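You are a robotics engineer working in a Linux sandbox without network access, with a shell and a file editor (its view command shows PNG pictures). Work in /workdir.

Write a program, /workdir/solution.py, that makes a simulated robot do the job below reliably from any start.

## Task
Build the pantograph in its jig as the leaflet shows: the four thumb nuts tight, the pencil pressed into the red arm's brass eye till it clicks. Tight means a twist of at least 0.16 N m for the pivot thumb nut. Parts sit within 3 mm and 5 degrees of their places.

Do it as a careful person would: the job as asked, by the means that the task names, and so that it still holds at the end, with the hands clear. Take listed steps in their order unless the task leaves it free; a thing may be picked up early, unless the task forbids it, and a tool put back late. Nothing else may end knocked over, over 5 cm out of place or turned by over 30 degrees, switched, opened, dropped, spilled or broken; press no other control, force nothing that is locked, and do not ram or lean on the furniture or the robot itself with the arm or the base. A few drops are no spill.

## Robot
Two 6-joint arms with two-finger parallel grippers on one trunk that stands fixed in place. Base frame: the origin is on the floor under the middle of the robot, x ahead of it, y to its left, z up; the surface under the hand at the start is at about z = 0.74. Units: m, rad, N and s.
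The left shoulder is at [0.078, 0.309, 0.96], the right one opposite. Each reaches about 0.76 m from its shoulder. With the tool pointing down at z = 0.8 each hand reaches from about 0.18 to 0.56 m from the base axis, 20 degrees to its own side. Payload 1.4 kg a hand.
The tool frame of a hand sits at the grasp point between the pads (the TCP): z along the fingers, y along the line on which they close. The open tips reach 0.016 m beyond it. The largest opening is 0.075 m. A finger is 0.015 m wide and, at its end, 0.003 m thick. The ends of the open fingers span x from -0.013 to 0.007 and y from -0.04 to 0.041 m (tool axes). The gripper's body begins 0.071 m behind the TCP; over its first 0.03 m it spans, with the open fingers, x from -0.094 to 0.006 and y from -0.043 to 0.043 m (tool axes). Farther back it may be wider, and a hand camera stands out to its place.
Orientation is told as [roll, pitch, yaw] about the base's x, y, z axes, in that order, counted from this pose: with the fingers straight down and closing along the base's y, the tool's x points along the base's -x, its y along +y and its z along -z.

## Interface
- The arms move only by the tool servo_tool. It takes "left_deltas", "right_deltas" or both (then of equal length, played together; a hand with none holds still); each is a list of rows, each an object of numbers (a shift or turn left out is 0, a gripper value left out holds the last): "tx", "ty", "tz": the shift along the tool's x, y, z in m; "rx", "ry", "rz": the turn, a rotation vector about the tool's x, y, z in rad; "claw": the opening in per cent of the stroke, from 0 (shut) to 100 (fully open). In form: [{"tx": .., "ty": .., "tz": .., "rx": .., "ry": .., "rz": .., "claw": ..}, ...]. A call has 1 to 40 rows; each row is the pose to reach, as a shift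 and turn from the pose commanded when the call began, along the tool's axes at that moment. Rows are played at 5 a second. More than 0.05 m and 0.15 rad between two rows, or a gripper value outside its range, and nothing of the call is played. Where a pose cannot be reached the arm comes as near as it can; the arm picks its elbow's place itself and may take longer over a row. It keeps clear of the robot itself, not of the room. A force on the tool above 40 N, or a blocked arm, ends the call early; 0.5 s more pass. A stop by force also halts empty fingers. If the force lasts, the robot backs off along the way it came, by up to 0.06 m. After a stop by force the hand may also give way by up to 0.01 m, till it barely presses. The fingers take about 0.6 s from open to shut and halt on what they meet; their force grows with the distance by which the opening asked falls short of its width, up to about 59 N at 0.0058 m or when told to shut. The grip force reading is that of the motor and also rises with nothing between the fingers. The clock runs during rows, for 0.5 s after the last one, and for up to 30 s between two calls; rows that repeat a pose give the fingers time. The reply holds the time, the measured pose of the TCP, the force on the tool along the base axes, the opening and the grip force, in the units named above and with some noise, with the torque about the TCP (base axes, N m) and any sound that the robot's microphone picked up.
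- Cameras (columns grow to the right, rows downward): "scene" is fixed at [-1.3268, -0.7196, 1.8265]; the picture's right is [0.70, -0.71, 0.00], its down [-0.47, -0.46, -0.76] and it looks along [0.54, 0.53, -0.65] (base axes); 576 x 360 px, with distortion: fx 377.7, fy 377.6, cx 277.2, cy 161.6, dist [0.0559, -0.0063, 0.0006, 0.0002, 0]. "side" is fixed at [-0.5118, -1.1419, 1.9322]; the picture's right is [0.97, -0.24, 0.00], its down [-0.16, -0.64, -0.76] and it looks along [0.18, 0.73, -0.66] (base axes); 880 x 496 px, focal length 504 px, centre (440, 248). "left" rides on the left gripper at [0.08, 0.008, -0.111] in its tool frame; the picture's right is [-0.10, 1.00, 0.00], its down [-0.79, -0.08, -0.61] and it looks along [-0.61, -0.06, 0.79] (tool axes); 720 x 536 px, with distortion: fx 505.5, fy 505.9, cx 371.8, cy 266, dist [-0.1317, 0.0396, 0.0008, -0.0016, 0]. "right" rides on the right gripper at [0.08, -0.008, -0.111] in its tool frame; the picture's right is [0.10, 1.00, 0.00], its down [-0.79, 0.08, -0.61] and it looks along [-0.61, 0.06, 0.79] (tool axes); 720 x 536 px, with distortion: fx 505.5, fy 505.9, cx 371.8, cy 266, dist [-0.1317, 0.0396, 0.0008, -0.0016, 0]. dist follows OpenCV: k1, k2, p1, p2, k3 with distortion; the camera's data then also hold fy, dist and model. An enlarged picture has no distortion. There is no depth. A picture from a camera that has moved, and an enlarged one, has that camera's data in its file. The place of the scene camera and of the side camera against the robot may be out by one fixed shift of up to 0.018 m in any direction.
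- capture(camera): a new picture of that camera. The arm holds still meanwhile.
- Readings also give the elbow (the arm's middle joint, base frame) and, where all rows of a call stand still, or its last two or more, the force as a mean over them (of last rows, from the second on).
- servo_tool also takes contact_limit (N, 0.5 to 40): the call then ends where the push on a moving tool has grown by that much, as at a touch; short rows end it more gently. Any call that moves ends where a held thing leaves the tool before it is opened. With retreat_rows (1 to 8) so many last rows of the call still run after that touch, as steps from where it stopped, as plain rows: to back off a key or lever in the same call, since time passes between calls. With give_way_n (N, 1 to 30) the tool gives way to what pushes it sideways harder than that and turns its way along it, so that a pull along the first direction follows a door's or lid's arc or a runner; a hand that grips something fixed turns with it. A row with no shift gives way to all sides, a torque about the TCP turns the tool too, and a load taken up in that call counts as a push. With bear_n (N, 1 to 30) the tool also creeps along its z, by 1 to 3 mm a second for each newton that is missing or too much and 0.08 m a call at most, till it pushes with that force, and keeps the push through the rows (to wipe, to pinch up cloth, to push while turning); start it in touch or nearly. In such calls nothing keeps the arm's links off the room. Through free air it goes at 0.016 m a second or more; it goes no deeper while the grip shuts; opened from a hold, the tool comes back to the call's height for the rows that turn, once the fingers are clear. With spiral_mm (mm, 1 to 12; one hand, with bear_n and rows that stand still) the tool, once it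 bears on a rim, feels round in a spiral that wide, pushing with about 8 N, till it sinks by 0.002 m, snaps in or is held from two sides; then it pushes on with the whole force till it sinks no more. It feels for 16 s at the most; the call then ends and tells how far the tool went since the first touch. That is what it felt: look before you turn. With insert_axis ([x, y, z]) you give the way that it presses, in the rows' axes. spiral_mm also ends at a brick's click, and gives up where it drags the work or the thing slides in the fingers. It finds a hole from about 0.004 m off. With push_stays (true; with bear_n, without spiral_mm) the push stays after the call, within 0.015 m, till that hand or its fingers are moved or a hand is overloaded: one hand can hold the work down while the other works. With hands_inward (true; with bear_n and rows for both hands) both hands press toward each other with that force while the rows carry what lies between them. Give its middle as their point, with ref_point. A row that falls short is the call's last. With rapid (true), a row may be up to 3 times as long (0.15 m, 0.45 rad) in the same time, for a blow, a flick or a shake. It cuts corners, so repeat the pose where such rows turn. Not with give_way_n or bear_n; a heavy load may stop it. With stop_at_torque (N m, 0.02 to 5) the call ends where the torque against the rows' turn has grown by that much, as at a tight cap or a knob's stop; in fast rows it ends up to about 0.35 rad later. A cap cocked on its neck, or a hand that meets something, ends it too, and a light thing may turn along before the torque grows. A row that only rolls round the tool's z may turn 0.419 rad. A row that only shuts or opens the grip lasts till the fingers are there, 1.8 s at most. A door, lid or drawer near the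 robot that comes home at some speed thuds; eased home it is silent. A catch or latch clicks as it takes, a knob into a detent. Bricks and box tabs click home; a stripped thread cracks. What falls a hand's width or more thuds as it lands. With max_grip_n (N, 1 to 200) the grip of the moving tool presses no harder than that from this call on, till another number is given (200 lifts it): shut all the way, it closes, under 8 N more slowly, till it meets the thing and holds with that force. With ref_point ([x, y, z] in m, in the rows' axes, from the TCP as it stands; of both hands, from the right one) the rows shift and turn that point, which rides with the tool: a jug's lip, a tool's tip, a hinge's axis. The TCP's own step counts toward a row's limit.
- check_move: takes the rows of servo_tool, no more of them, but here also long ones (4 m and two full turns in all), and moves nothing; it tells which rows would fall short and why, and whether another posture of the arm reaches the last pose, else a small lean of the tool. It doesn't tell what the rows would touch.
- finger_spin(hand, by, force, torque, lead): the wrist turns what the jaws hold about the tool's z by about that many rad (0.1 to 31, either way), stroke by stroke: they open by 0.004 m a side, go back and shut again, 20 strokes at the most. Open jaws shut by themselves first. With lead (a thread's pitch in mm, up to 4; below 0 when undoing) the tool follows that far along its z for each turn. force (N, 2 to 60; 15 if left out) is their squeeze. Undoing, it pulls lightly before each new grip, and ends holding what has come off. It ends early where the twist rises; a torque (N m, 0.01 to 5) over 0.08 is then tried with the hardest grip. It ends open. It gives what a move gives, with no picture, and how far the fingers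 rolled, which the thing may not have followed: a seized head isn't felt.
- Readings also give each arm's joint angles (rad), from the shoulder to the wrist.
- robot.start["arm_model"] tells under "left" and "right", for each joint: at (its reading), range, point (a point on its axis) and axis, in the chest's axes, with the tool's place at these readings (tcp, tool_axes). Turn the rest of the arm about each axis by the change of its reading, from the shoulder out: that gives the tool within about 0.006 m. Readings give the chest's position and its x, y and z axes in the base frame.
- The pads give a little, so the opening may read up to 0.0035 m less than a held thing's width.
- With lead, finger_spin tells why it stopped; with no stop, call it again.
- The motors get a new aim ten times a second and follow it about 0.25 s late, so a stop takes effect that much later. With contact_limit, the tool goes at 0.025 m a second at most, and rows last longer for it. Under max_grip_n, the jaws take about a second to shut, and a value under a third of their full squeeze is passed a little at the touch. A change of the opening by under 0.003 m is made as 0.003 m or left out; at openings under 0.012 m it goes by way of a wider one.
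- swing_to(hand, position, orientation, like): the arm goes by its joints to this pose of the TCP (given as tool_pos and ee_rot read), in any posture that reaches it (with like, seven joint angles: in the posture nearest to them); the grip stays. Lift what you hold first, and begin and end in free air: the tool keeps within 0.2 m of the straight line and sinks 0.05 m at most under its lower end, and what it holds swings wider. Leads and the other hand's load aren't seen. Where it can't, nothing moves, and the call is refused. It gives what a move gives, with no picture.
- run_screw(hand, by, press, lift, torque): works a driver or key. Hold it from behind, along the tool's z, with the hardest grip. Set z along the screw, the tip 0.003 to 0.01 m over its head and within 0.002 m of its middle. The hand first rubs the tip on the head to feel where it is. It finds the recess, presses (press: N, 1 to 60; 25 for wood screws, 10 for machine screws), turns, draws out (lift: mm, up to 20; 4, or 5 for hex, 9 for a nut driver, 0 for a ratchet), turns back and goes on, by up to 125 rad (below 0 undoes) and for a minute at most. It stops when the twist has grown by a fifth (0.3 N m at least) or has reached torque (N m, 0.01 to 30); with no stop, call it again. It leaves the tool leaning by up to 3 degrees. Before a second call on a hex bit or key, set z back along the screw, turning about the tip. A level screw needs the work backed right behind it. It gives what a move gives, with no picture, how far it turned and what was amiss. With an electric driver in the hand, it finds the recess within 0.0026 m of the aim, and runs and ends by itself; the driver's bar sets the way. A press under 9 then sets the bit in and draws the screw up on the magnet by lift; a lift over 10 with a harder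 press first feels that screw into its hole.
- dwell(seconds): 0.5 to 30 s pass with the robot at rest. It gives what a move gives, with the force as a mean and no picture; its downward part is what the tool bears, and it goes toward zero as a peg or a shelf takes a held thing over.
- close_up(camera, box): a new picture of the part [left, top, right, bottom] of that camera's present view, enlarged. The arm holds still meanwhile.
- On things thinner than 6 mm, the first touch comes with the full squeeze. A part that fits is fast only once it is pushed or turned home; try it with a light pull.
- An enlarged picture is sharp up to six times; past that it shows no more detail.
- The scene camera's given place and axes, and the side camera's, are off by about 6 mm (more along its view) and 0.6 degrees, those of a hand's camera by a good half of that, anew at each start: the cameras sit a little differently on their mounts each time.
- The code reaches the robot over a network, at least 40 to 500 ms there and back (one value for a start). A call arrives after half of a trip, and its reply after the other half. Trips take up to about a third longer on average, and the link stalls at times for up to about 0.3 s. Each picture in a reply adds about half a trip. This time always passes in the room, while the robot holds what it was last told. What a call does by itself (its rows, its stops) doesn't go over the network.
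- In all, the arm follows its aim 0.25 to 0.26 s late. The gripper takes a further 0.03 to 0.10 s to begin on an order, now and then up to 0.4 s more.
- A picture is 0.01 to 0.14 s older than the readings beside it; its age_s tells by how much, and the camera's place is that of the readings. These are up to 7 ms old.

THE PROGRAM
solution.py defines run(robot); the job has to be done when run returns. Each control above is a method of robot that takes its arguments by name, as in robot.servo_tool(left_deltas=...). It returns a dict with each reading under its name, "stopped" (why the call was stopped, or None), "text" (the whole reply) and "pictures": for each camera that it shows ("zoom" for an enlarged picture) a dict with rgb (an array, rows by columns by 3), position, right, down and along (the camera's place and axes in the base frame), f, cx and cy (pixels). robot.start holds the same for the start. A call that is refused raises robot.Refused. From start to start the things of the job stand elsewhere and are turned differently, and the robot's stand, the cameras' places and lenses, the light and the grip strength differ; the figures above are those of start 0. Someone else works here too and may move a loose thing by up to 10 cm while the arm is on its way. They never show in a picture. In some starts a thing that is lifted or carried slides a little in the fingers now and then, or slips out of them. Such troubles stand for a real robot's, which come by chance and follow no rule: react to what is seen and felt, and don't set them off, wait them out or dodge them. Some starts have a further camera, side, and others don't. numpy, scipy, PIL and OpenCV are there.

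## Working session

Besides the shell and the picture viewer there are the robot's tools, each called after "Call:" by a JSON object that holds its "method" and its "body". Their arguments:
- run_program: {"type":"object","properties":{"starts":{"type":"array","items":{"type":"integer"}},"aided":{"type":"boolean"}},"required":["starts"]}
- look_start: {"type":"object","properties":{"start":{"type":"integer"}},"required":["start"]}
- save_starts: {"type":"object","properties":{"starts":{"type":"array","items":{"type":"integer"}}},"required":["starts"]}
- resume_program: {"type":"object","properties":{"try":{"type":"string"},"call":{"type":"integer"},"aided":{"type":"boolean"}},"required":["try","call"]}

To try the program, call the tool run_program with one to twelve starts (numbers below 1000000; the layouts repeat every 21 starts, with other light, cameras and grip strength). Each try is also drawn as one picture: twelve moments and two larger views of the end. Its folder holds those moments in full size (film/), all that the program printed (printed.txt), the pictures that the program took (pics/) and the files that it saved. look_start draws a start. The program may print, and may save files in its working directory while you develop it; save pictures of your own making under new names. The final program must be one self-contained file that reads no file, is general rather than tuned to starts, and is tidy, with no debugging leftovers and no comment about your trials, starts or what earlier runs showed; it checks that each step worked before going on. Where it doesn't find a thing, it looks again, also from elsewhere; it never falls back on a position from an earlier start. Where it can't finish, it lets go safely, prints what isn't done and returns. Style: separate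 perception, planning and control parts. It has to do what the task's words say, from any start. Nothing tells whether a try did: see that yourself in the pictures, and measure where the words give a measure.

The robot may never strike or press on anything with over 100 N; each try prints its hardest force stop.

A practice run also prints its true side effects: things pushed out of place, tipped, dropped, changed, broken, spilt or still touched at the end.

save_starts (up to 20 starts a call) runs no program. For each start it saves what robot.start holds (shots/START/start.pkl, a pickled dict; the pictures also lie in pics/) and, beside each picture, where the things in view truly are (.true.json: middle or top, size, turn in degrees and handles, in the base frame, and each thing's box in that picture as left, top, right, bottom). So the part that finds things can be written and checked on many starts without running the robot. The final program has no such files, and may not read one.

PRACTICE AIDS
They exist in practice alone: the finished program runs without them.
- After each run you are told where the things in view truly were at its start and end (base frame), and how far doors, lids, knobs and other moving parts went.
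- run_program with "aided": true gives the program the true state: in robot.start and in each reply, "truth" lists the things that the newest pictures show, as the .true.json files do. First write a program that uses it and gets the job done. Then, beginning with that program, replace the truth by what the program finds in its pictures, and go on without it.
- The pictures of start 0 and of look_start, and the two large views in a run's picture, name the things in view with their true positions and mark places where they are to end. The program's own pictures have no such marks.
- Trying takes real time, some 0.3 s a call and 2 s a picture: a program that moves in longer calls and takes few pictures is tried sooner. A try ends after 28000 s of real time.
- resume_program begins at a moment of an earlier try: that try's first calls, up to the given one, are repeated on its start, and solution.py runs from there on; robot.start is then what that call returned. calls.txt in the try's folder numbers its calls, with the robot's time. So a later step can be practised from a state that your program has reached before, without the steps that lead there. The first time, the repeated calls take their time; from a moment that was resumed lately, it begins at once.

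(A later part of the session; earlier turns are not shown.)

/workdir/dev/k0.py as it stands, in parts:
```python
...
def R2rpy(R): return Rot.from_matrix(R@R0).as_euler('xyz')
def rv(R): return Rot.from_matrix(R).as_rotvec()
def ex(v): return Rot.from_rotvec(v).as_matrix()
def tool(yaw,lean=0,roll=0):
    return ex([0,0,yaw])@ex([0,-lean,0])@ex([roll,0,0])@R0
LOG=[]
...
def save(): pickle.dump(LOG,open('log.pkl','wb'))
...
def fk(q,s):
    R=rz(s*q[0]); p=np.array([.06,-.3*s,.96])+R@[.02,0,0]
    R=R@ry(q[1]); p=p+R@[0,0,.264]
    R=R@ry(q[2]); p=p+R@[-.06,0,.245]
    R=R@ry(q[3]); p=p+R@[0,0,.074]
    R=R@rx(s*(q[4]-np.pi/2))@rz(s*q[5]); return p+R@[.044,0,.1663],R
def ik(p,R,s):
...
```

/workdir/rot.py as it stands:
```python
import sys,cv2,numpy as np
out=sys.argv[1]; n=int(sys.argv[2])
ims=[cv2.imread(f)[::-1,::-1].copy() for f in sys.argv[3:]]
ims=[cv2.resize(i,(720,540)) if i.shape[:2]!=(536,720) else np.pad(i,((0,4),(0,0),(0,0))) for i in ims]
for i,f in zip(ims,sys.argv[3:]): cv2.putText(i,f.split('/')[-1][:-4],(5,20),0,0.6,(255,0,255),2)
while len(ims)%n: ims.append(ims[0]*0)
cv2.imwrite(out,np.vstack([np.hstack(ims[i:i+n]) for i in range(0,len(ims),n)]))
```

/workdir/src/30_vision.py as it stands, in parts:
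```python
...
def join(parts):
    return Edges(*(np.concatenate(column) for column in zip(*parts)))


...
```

View /workdir/m1.png

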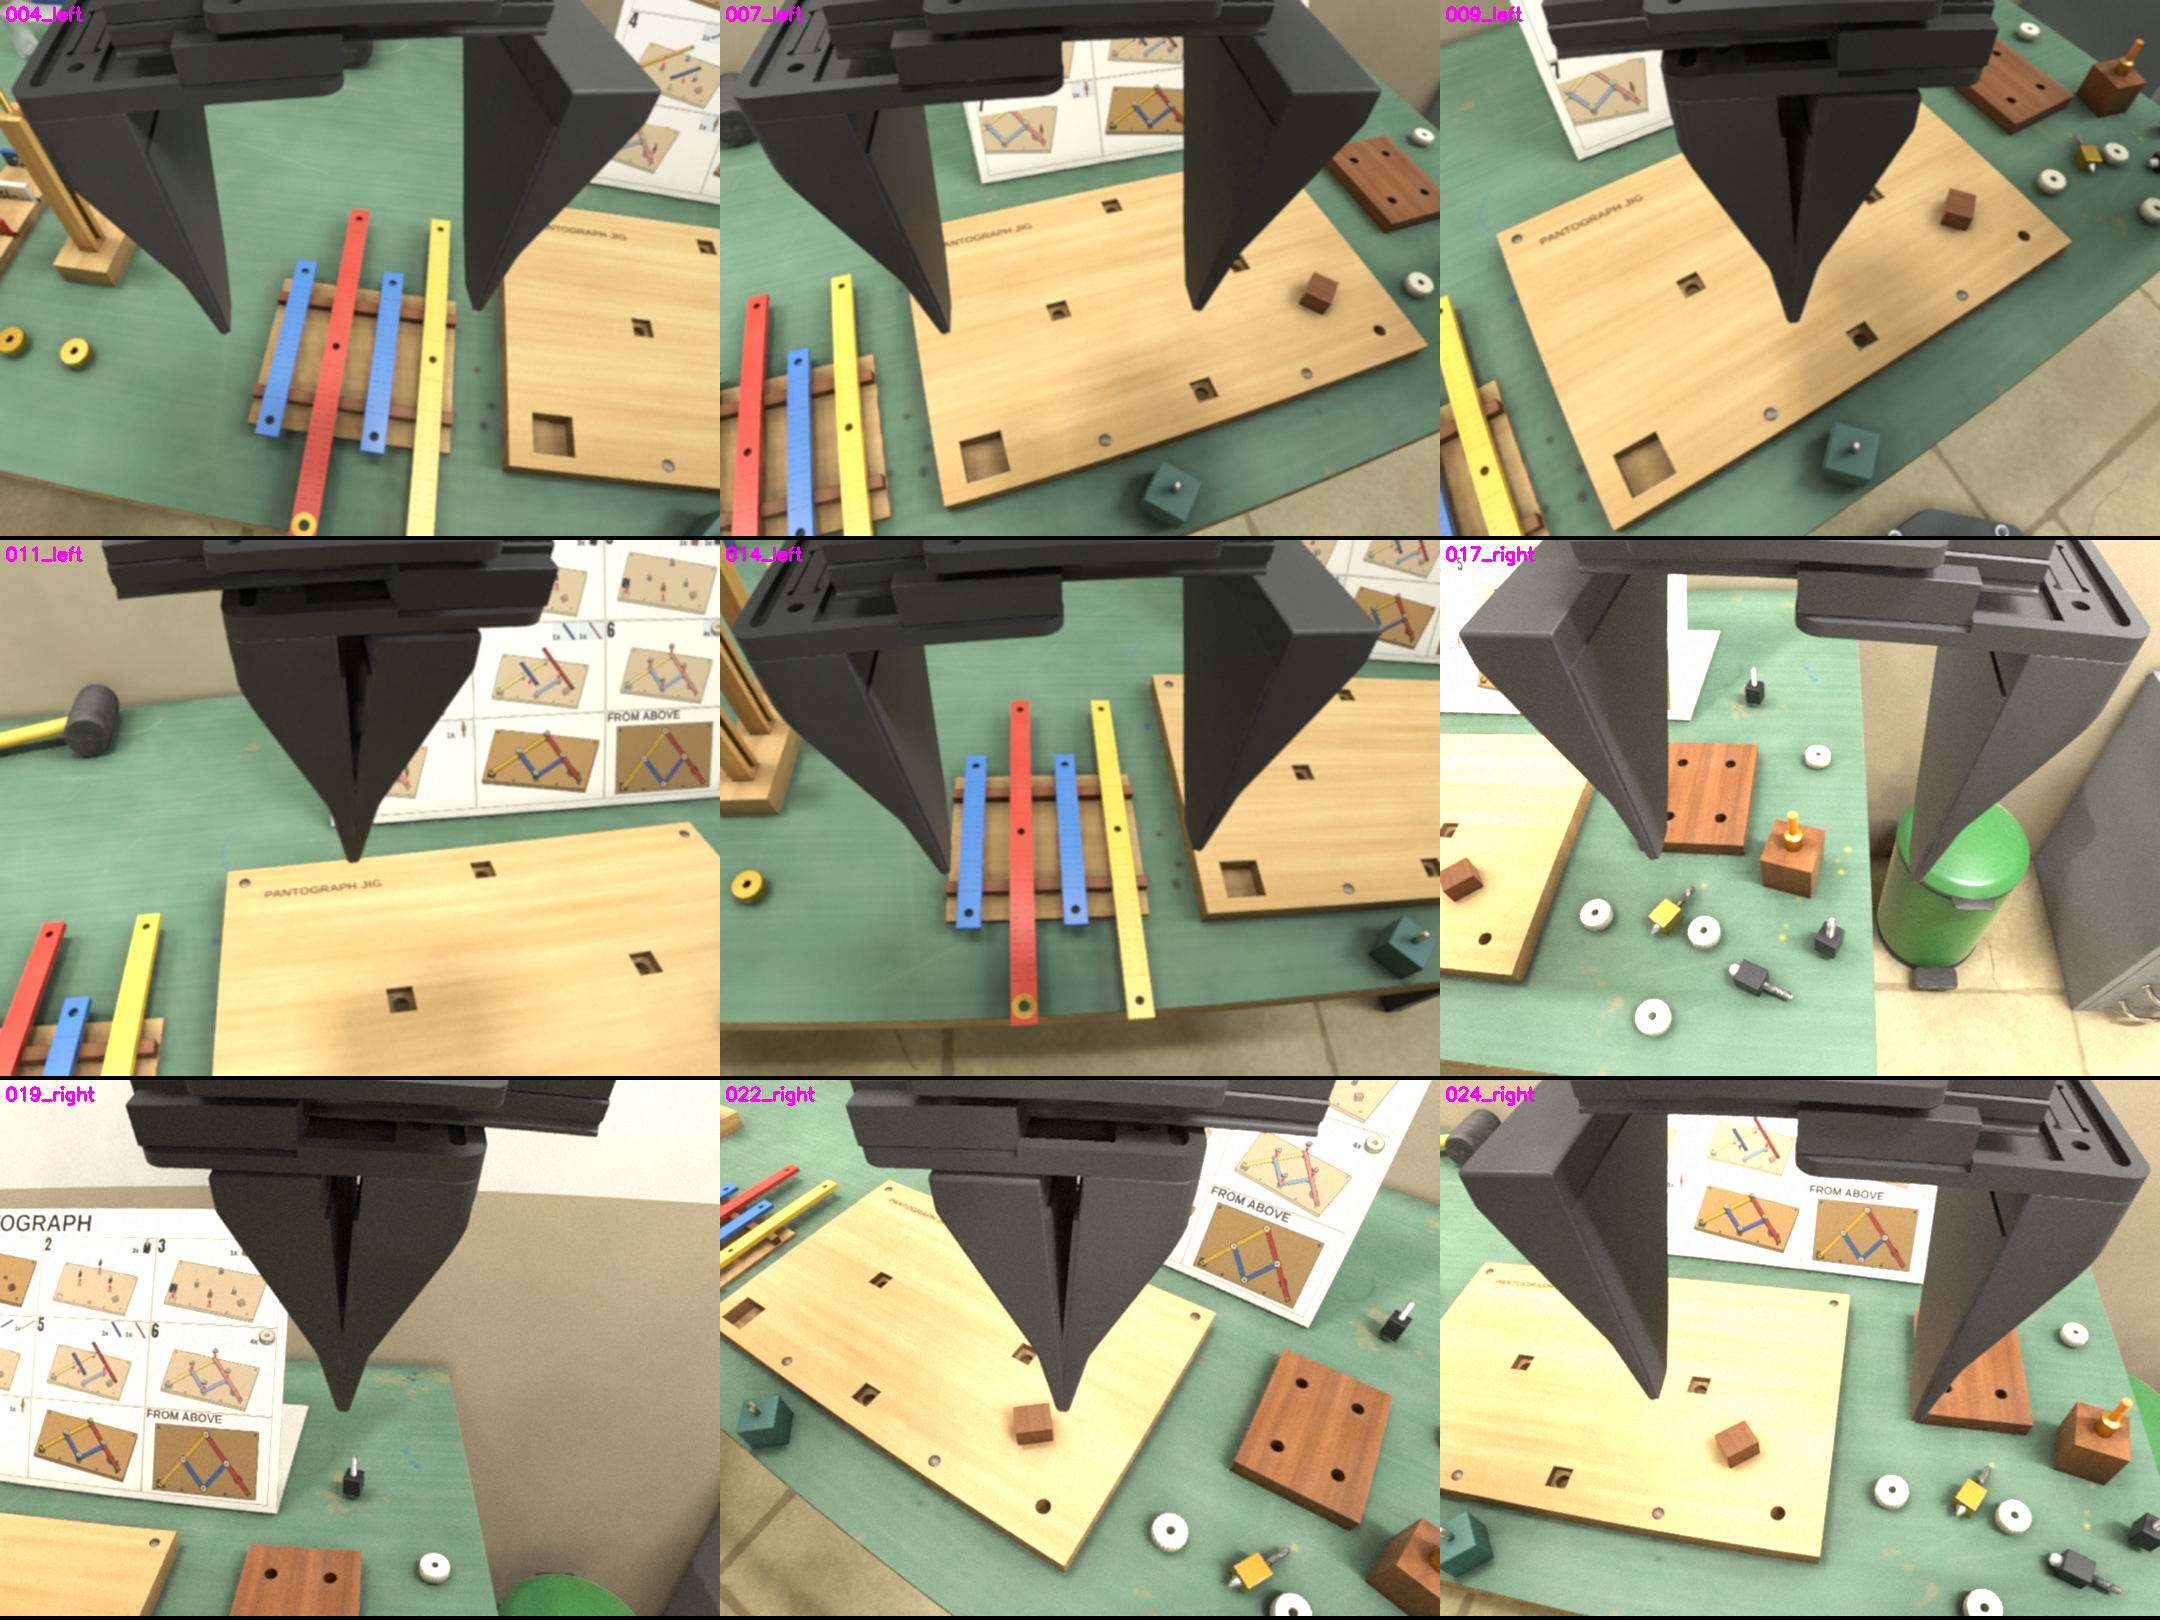

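```bash
cd /workdir; cat > dev/stiff.py <<'E'
import sys,pickle,glob
sys.path.insert(0,'dev'); from k0 import *
np.set_printoptions(precision=2,suppress=True,linewidth=170)
def jac(q,s):
    p,R=fk(q,s); J=np.zeros((6,6))
    for i in range(6):
        p2,R2=fk(q+1e-6*np.eye(6)[i],s); J[:,i]=np.r_[p2-p,rv(R2@R.T)]/1e-6
    return J
for f in ['runs/007_start2/log.pkl']+sorted(glob.glob('runs/008*/log.pkl'))[:4]:
  L=pickle.load(open(f,'rb'))
  for hand,s in(('left',-1),('right',1)):
    D=[];T=[]
    for e in L:
        if e['kind']!='go' or e['hand']!=hand: continue
        r=e['r']; q=np.delete(r[hand+'_joint angles'],2); qc=ik(e['cp'],e['cR'],s)
        if qc is None or qc[2]<.8 or abs(qc-q).max()>.06: continue
        F=r.get(hand+'_mean force',r[hand+'_contact_force'])
        D.append(qc-q); T.append(jac(q,s).T@np.r_[F,r[hand+'_ft_torque']])
    D=np.array(D);T=np.array(T)
    print(f,hand,len(D),'K',(D*T).sum(0)/(D*D).sum(0),'|d|',np.median(abs(D),0)*1000, 'corr',np.array([np.corrcoef(D[:,i],T[:,i])[0,1] for i in range(6)]))
print(L[0]['r']['text'])
E
python dev/stiff.py
cat > dev/lay.py <<'E'
import json,pickle,numpy as np
for s in range(21):
    T={}
    import glob
    seen=[]
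    for f in glob.glob(f'shots/{s}/pics/*.true.json'):
        for x in json.load(open(f))['things']:
            if not any(x['centre']==y['centre'] and x['name']==y['name'] for y in seen): seen.append(x)
    g=lambda n:' '.join(f"({x['centre'][0]*100:.0f},{x['centre'][1]*100:.0f}"+(f" L{x['yaw']:.0f}" if x['tilt']>3 else '')+')' for x in seen if x['name']==n)
    a=[x for x in seen if x['name']=='anchor arm'][0]
    print(s,'P',g('pivot post'),'T',g('tracer post'),'A',g('anchor block'),'N',g('pivot thumb nut'),'pen',g('pantograph pencil'),'Y',g('anchor arm'),a['yaw'])
E
python dev/lay.py
```

```text
runs/007_start2/log.pkl left 24 K [-13.67  12.85 -53.31  32.53  -1.86  -2.33] |d| [ 5.74 23.15 16.69 13.87 11.31 13.64] corr [-0.62  0.8  -0.85  0.51 -0.3  -0.35]
runs/007_start2/log.pkl right 21 K [-19.54  14.42 -36.    23.05  -1.21  -3.4 ] |d| [ 3.88 22.18 19.52 15.01 11.34 13.98] corr [-0.54  0.59 -0.61  0.47 -0.2  -0.41]
runs/008_start0/log.pkl left 5 K [-27.05   4.68 -46.38 -23.12  -9.8   -0.76] |d| [ 2.06 17.23 21.39 13.33  5.2  20.88] corr [-0.63  0.14 -0.93 -0.55 -0.8  -0.27]
runs/008_start0/log.pkl right 6 K [-34.14  25.5  -70.84 -30.34  -3.76  -1.42] |d| [ 3.21 16.98 18.79 13.69  6.8  14.49] corr [-0.8   0.68 -0.96 -0.55 -0.59 -0.28]
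runs/008_start1/log.pkl left 5 K [  2.24  10.48 -66.04 -20.58  -0.97  -1.31] |d| [ 4.06 20.19 15.65 18.33  3.2  15.88] corr [-0.01  0.41 -0.82 -0.54  0.03 -0.5 ]
runs/008_start1/log.pkl right 6 K [-36.37  11.3  -33.7  -19.69   1.1   -0.48] |d| [ 2.51 15.77  9.22 17.64  6.72 12.98] corr [-0.86  0.22 -0.38 -0.6   0.51 -0.63]
runs/008_start10/log.pkl left 5 K [-11.76   3.34 -51.23 -11.62  -4.33   0.55] |d| [ 7.94 13.86 14.39 13.03  8.97 18.94] corr [-0.27  0.27 -0.8  -0.27 -0.32  0.48]
runs/008_start10/log.pkl right 6 K [ -7.06  20.35 -56.84 -17.33  -7.33  -0.94] |d| [ 5.64 20.6  19.79 20.14  7.8  18.1 ] corr [-0.37  0.69 -0.88 -0.53 -0.65 -0.56]
runs/008_start3/log.pkl left 5 K [-10.71  19.01 -39.61  -4.44  -5.91  -2.1 ] |d| [ 5.49 13.19 14.13 15.47 10.2  13.94] corr [-0.87  0.75 -0.75 -0.18 -0.73 -0.48]
runs/008_start3/log.pkl right 6 K [-54.31  21.66 -39.95  -5.68  -4.75  -3.41] |d| [ 1.61 15.1  16.42 17.53  7.   18.27] corr [-0.87  0.81 -0.49 -0.33 -0.44 -0.85]
clock: 3.6
left_tool_pos: [0.3364, 0.4236, 1.0191]
left_ee_rot: [0.018, -0.037, 0.227]
left_contact_force: [-2.2, -1.1, -1.4]
left_ft_torque: [0.1, -0.08, -0.05]
left_opening: 0.075
left_finger_force: 0.1
left_joint angles: [-0.391, 0.264, 0.0, 1.365, 1.475, 1.581, -0.164]
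left_elbow: [0.1419, 0.334, 1.2151]
right_tool_pos: [0.2989, -0.42, 1.0]
right_ee_rot: [-0.004, -0.01, 0.015]
right_contact_force: [-2.7, 1.0, -2.1]
right_ft_torque: [-0.01, -0.02, 0.04]
right_opening: 0.075
right_finger_force: 0.1
right_joint angles: [-0.4, 0.126, 0.0, 1.611, 1.395, 1.569, -0.415]
right_elbow: [0.109, -0.321, 1.222]
left joints allow a turn about the tool's z of: [1.92, -2.269]
chest position: [0.0001, -0.0, 0.96]
chest axes: [[1.0, 0.0, 0.0], [0.0, 1.0, 0.0], [0.0, 0.0, 1.0]]
0 P (66,-38) (45,-11 L30) (62,2) T (40,-34 L-14) A (29,-43) N (62,-25) (61,-31) (32,-31) (27,-16) pen (38,-45) Y (43,28) 168.0
1 P (66,-7) (40,-28) (64,-43) T (33,-35 L130) A (62,-21) N (37,-33) (30,-42) (51,-21) (73,-31) pen (46,-43) Y (41,33) 166.0
2 P (76,-7) (65,-7) (59,-12) T (42,-20 L96) A (40,-28) N (34,5) (68,-26) (35,-16) (34,-4) pen (49,-32) Y (47,42) 156.0
3 P (41,-38) (72,-29) (38,-33 L-22) T (44,-25 L122) A (33,14) N (43,-19) (42,-28) (35,-25) (62,-37) pen (48,-35) Y (44,36) 180.0
4 P (72,-39) (58,-26) (45,-27) T (75,-22 L-165) A (81,-27) N (74,-44) (45,-48) (49,-33) (37,-6) pen (43,-41) Y (56,26) 179.0
5 P (28,-41) (40,-29) (42,-33) T (54,-24 L91) A (35,-32) N (29,-33) (27,-7) (44,-47) (66,-29) pen (52,-47) Y (55,26) -166.0
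6 P (70,-7) (74,-4 L62) (42,-25) T (63,-21 L74) A (74,-34) N (59,-38) (40,-43) (39,-19) (37,-31) pen (52,-40) Y (56,30) 180.0
7 P (36,-39) (36,-30) (68,-27) T (69,-36 L-59) A (49,-45) N (30,-37) (31,-28) (61,-44) (40,-28) pen (42,-45) Y (39,28) 167.0
8 P (39,-13) (44,-24) (75,10) T (48,-27 L35) A (38,-1) N (71,-11) (75,-30) (40,-20) pen (60,-31) Y (47,42) 156.0
9 P (61,-38) (41,-36) (60,-27) T (63,-10 L140) A (68,-41) N (36,-33) (54,-27) (50,-45) (30,-29) pen (35,-42) Y (56,25) 176.0
10 P (78,-37) (52,-22) (42,-37) T (70,4 L-76) A (34,-30) N (67,-15) (37,-38) (34,-14) (35,-25) pen (42,-28) Y (52,32) -165.0
11 P (64,-31) (55,-30) (61,-35) T (40,-41 L107) A (38,-34) N (65,-11) (31,-42) (66,-46) (45,-31) pen (41,-52) Y (46,21) -165.0
12 P (77,-31) (38,-32) (48,-48) T (45,-42 L22) A (33,-4) N (74,-24) (33,-36) (36,-27) (36,-45) pen (43,-48) Y (47,27) 169.0
13 P (30,21) (32,-3) (44,-2) T (62,13 L130) A (29,3) N (27,-5) (37,-3) (50,-1) (64,-4) pen (40,-10) Y (49,49) 180.0
14 P (57,-17 L-6) (65,-6) (47,-30) T (45,-21 L-156) A (65,-35) N (40,-31) (32,-18) (46,-18) (44,-36) pen (57,-37) Y (46,37) 155.0
15 P (59,-32) (52,-12) (43,-22) T (51,-16 L-19) A (38,2) N (62,-12) (39,-14) (38,-32) (47,-16) pen (50,-26) Y (49,42) -158.0
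16 P (70,-23) (37,-28) (45,-20) T (49,-33 L33) A (33,3) N (43,-35) (35,-37) (36,-23) (56,-34) pen (44,-28) Y (55,40) -151.0
17 P (68,1) (63,38 L-85) (41,-10) T (29,10 L172) A (32,4) N (41,3) (45,8) (63,18) (52,-13) pen (33,-4) Y (39,63) -170.0
18 P (66,-33) (41,-20 L-7) (69,7) T (60,-18 L158) A (34,-3) N (38,-21) (42,-28) (50,-36) (47,-25) pen (56,-36) Y (50,38) 173.0
19 P (48,-29 L143) (38,-41) (44,-32) T (44,-27 L-165) A (76,-30) N (36,-29) (35,-16) (35,-37) (46,-29) pen (45,-41) Y (40,29) 156.0
20 P (57,-44) (66,-36) (36,-41) T (31,-31 L-28) A (64,-22) N (52,-41) (46,-28) (54,-20) (32,-9) pen (46,-40) Y (50,30) 180.0
```

```bash
cd /workdir; python rot.py m2.png 3 runs/006_start2/pics/0{23,24,25,26,27}_zoom.png runs/006_start2/pics/0{32,36,40}_left.png runs/006_start2/pics/0{35,39}_right.png runs/006_start2/pics/042_left.png
```

```text
(no output)
```

View /workdir/m2.png

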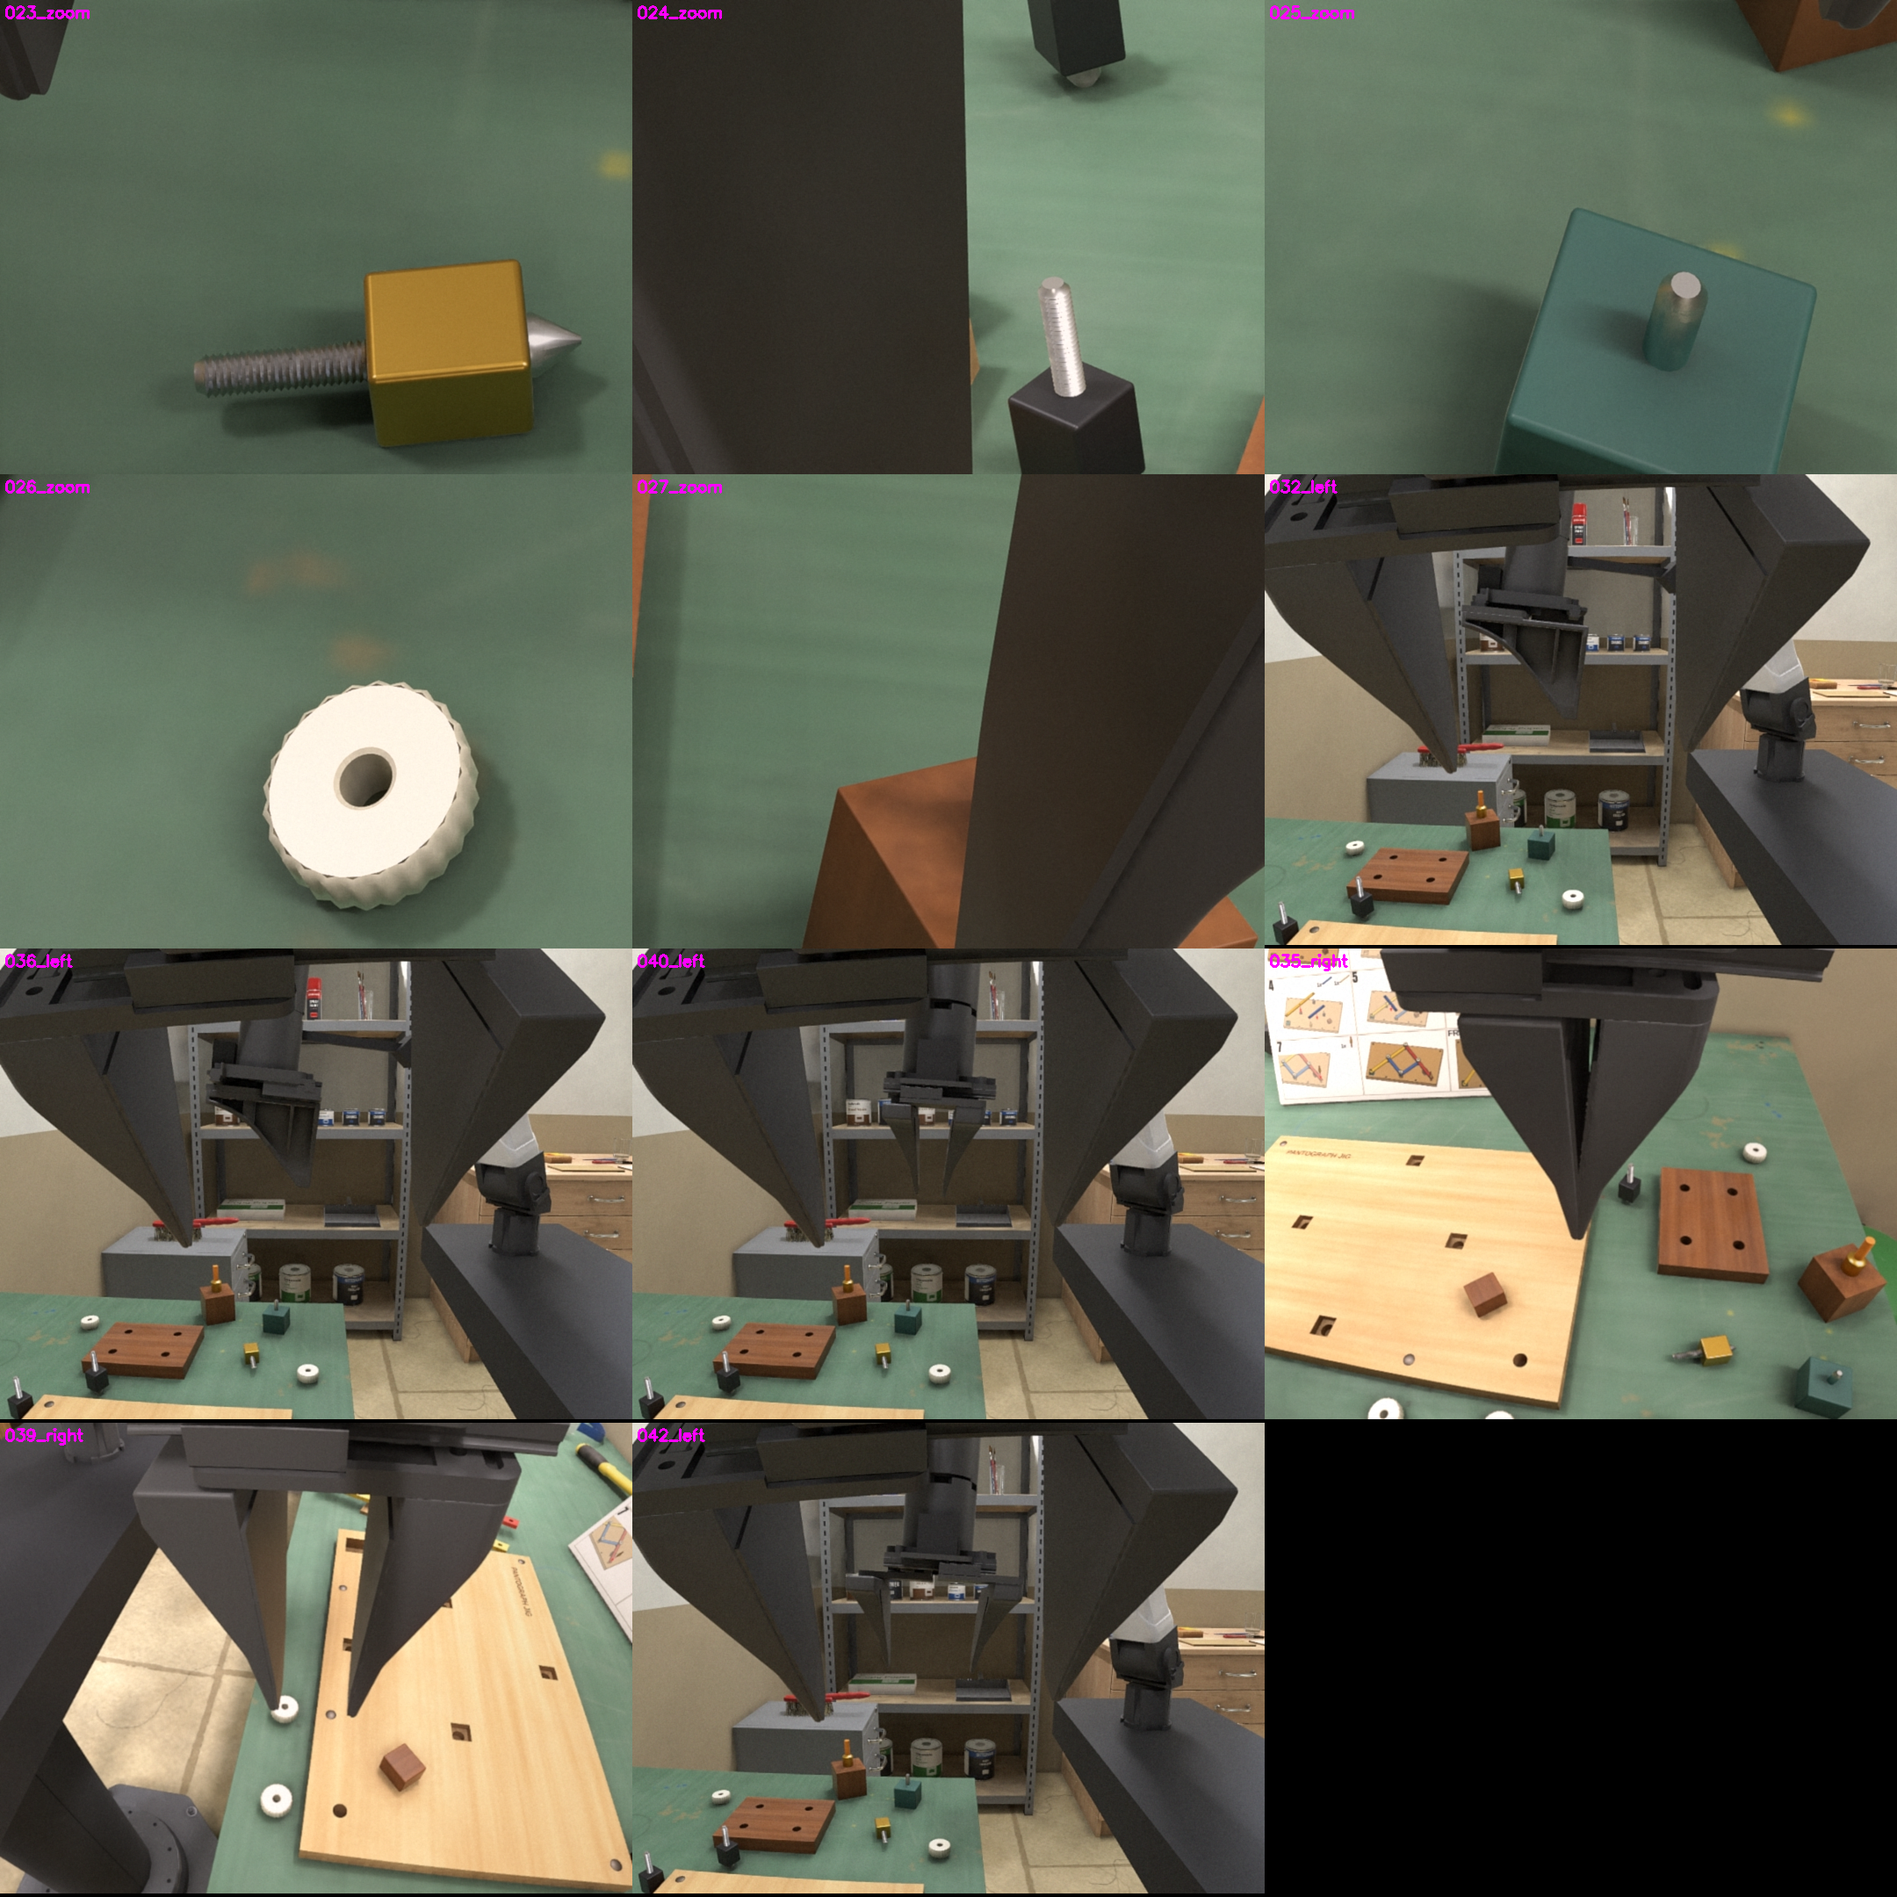

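```bash
cd /workdir; cat > dev/k1.py <<'E'
def jac(q,s):
    p,R=fk(q,s); J=np.zeros((6,6))
    for i in range(6):
        p2,R2=fk(q+1e-6*np.eye(6)[i],s); J[:,i]=np.r_[p2-p,rv(R2@R.T)]/1e-6
    return J
class JH(Hand):
    def __init__(s,robot,n):
        s.s=-1 if n=='left' else 1; super().__init__(robot,n)
    def take(s,r):
        super().take(r); q=np.delete(s.q,2); p,R=fk(q,s.s); J=jac(q,s.s)
        W=np.r_[[1e4]*3,[2e3]*3]; A=np.vstack([J*W[:,None],np.eye(6)*2e3]); b=np.r_[np.r_[s.p-p,rv(s.R@R.T)]*W,np.zeros(6)]
        s.q=q+np.linalg.lstsq(A,b,rcond=None)[0]
    def swing(s,p,R):
        r=s.r.swing_to(hand=s.n,position=list(map(float,p)),orientation=list(map(float,R2rpy(R)))); s.take(r); s.cp,s.cR=np.array(p,float),R; s.qc=ik(s.cp,R,s.s)
    def play(s,Q,tag=None,claw=None,**kw):
        rows=[]
        for q in Q:
            p,R=fk(q,s.s); row=dict(zip(('tx','ty','tz','rx','ry','rz'),map(float,np.r_[s.cR.T@(p-s.cp),rv(s.cR.T@R)])))
            if claw is not None: row['claw']=claw
            rows.append(row)
        q0=s.q; c0=s.qc; t0=s.last['clock']
        r=s.r.servo_tool(**{s.n+'_deltas':rows},**kw); s.cp,s.cR,s.qc=p,R,np.array(q); s.take(r)
        LOG.append(dict(kind='play',hand=s.n,tag=tag,Q=np.array(Q),q0=q0,c0=c0,q=s.q,dt=r['clock']-t0,r={k:v for k,v in r.items() if k!='pictures'}))
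        if r['stopped']: print('STOP',tag,r['stopped'])
        return r
W0=np.array([8,24,19,15,12,14])*1e-3
E
cat dev/k0.py dev/k1.py - > solution.py <<'E'
def run(robot):
    rng=np.random.default_rng(1)
    h=JH(robot,'right'); p0=np.array([.42,-.2,.9]); R=tool(.2,.15)
    h.swing(p0,R); qb=ik(p0,R,1)
    # hysteresis loops, all joints together, slow small steps
    sg=np.array([1,1,-1,1,1,1])
    for a in list(np.arange(0,2.01,.2))+list(np.arange(1.8,-2.01,-.2))+list(np.arange(-1.8,.1,.2)):
        q=qb+sg*W0*a; h.play([q,q],('loop',a))
    # dither variants
    for name,amps,rep in(('d1',np.linspace(1.6,.4,12),1),('d2',np.linspace(1.4,.6,8),2),('d3',np.linspace(1.4,.5,12),3)):
        for k in range(5):
            qt=ik(p0+rng.normal(0,.006,3),R@ex(rng.normal(0,.02,3)),1)
            Q=[qt]+[qt+sg*W0*a*(-1)**i for i,a in enumerate(amps) for _ in range(rep)]+[qt]
            try: h.play(Q,(name,qt))
            except robot.Refused as e: print(name,e); break
    save()
E
```

```text
(no output)
```

Call:
{"method": "run_program", "body": {"starts": [2,3,7]}}

```text
start 2: the program ran to its end; ended at 133 s after 57 calls; force stops 0; side effects: none; picture: runs/009_start2/film.png
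truly, at the start (base frame, m): pivot post middle [0.759, -0.074, 0.767], turned -139.0 degrees; tracer post middle [0.423, -0.196, 0.749], turned 96.0 degrees; pivot post middle [0.65, -0.066, 0.767], turned -115.0 degrees; pivot post middle [0.592, -0.122, 0.767], turned 155.0 degrees; anchor block middle [0.4, -0.285, 0.763], turned -13.0 degrees; anchor arm middle [0.466, 0.417, 0.759], turned 156.0 degrees; link arm middle [0.482, 0.453, 0.759], turned 156.0 degrees; pencil arm middle [0.498, 0.49, 0.759], turned 156.0 degrees; link arm middle [0.514, 0.527, 0.759], turned 156.0 degrees; pivot thumb nut middle [0.335, 0.046, 0.747], turned -175.0 degrees; pivot thumb nut middle [0.676, -0.265, 0.747], turned -5.0 degrees; pivot thumb nut middle [0.351, -0.163, 0.747], turned 162.0 degrees; pivot thumb nut middle [0.341, -0.044, 0.747], turned -148.0 degrees; pantograph pencil middle [0.494, -0.315, 0.783], turned -65.0 degrees; pencil stand middle [0.494, -0.315, 0.762], turned -65.0 degrees; arm rest middle [0.49, 0.472, 0.748], turned -114.0 degrees
truly, at the end (base frame, m): pivot post middle [0.759, -0.074, 0.767], turned -139.0 degrees; tracer post middle [0.423, -0.196, 0.749], turned 96.0 degrees; pivot post middle [0.65, -0.066, 0.767], turned -115.0 degrees; pivot post middle [0.592, -0.122, 0.767], turned 155.0 degrees; anchor block middle [0.4, -0.285, 0.763], turned -13.0 degrees; anchor arm middle [0.466, 0.417, 0.759], turned 156.0 degrees; link arm middle [0.482, 0.453, 0.759], turned 156.0 degrees; pencil arm middle [0.498, 0.49, 0.759], turned 156.0 degrees; link arm middle [0.514, 0.527, 0.759], turned 156.0 degrees; pivot thumb nut middle [0.335, 0.046, 0.747], turned -175.0 degrees; pivot thumb nut middle [0.676, -0.265, 0.747], turned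 -5.0 degrees; pivot thumb nut middle [0.351, -0.163, 0.747], turned 162.0 degrees; pivot thumb nut middle [0.341, -0.044, 0.747], turned -148.0 degrees; pantograph pencil middle [0.494, -0.315, 0.783], turned -65.0 degrees; pencil stand middle [0.494, -0.315, 0.762], turned -65.0 degrees; post holder middle [0.565, -0.205, 0.749], turned -90.0 degrees

start 3: the program ran to its end; ended at 133 s after 57 calls; force stops 0; side effects: none; picture: runs/009_start3/film.png
truly, at the start (base frame, m): pivot post middle [0.413, -0.383, 0.767], turned -116.0 degrees; tracer post middle [0.436, -0.251, 0.749], turned 122.0 degrees; pivot post middle [0.717, -0.293, 0.767], turned -14.0 degrees; pivot post middle [0.378, -0.332, 0.749], turned -22.0 degrees; anchor block middle [0.326, 0.138, 0.763], turned -138.0 degrees; anchor arm middle [0.443, 0.357, 0.759], turned 180.0 degrees; link arm middle [0.443, 0.397, 0.759], turned 180.0 degrees; pencil arm middle [0.443, 0.437, 0.759], turned 180.0 degrees; link arm middle [0.443, 0.477, 0.759], turned 180.0 degrees; pivot thumb nut middle [0.427, -0.186, 0.747], turned 175.0 degrees; pivot thumb nut middle [0.418, -0.281, 0.747], turned -162.0 degrees; pivot thumb nut middle [0.346, -0.253, 0.747], turned 37.0 degrees; pivot thumb nut middle [0.622, -0.369, 0.747], turned 67.0 degrees; pantograph pencil middle [0.485, -0.351, 0.783], turned -104.0 degrees; arm rest middle [0.443, 0.417, 0.748], turned -90.0 degrees; brass thumb nut middle [0.405, 0.66, 0.747], turned -90.0 degrees
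truly, at the end (base frame, m): pivot post middle [0.413, -0.383, 0.767], turned -116.0 degrees; tracer post middle [0.436, -0.251, 0.749], turned 122.0 degrees; pivot post middle [0.717, -0.293, 0.767], turned -14.0 degrees; pivot post middle [0.378, -0.332, 0.749], turned -22.0 degrees; anchor block middle [0.326, 0.138, 0.763], turned -138.0 degrees; anchor arm middle [0.443, 0.357, 0.759], turned 180.0 degrees; link arm middle [0.443, 0.397, 0.759], turned 180.0 degrees; pencil arm middle [0.443, 0.437, 0.759], turned 180.0 degrees; link arm middle [0.443, 0.477, 0.759], turned 180.0 degrees; pivot thumb nut middle [0.427, -0.186, 0.747], turned 175.0 degrees; pivot thumb nut middle [0.418, -0.281, 0.747], turned -162.0 degrees; pivot thumb nut middle [0.346, -0.253, 0.747], turned 37.0 degrees; pivot thumb nut middle [0.622, -0.369, 0.747], turned 67.0 degrees; pantograph pencil middle [0.485, -0.351, 0.783], turned -104.0 degrees; post holder middle [0.565, -0.255, 0.749], turned -90.0 degrees; pencil stand middle [0.485, -0.351, 0.762], turned -104.0 degrees

start 7: the program ran to its end; ended at 128 s after 57 calls; force stops 0; side effects: none; picture: runs/009_start7/film.png
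truly, at the start (base frame, m): pivot post middle [0.355, -0.392, 0.767], turned -41.0 degrees; tracer post middle [0.694, -0.36, 0.749], turned -59.0 degrees; pivot post middle [0.359, -0.301, 0.767], turned 150.0 degrees; pivot post middle [0.676, -0.27, 0.767], turned -115.0 degrees; anchor block middle [0.492, -0.446, 0.763], turned 133.0 degrees; anchor arm middle [0.39, 0.278, 0.759], turned 167.0 degrees; link arm middle [0.399, 0.317, 0.759], turned 167.0 degrees; pencil arm middle [0.408, 0.356, 0.759], turned 167.0 degrees; link arm middle [0.416, 0.395, 0.759], turned 167.0 degrees; pivot thumb nut middle [0.303, -0.37, 0.747], turned 109.0 degrees; pivot thumb nut middle [0.308, -0.282, 0.747], turned -30.0 degrees; pivot thumb nut middle [0.609, -0.438, 0.747], turned -117.0 degrees; pivot thumb nut middle [0.403, -0.278, 0.747], turned 173.0 degrees; pantograph pencil middle [0.416, -0.453, 0.783], turned -67.0 degrees; pencil stand middle [0.416, -0.453, 0.762], turned -67.0 degrees; post holder middle [0.515, -0.355, 0.749], turned -90.0 degrees
truly, at the end (base frame, m): pivot post middle [0.355, -0.392, 0.767], turned -41.0 degrees; tracer post middle [0.694, -0.36, 0.749], turned -59.0 degrees; pivot post middle [0.359, -0.301, 0.767], turned 150.0 degrees; pivot post middle [0.676, -0.27, 0.767], turned -115.0 degrees; anchor block middle [0.492, -0.446, 0.763], turned 133.0 degrees; anchor arm middle [0.39, 0.278, 0.759], turned 167.0 degrees; link arm middle [0.399, 0.317, 0.759], turned 167.0 degrees; pencil arm middle [0.408, 0.356, 0.759], turned 167.0 degrees; link arm middle [0.416, 0.395, 0.759], turned 167.0 degrees; pivot thumb nut middle [0.303, -0.37, 0.747], turned 109.0 degrees; pivot thumb nut middle [0.308, -0.282, 0.747],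 turned -30.0 degrees; pivot thumb nut middle [0.609, -0.438, 0.747], turned -117.0 degrees; pivot thumb nut middle [0.403, -0.278, 0.747], turned 173.0 degrees; pantograph pencil middle [0.416, -0.453, 0.783], turned -67.0 degrees; post holder middle [0.515, -0.355, 0.749], turned -90.0 degrees; pencil stand middle [0.416, -0.453, 0.762], turned -67.0 degrees
```

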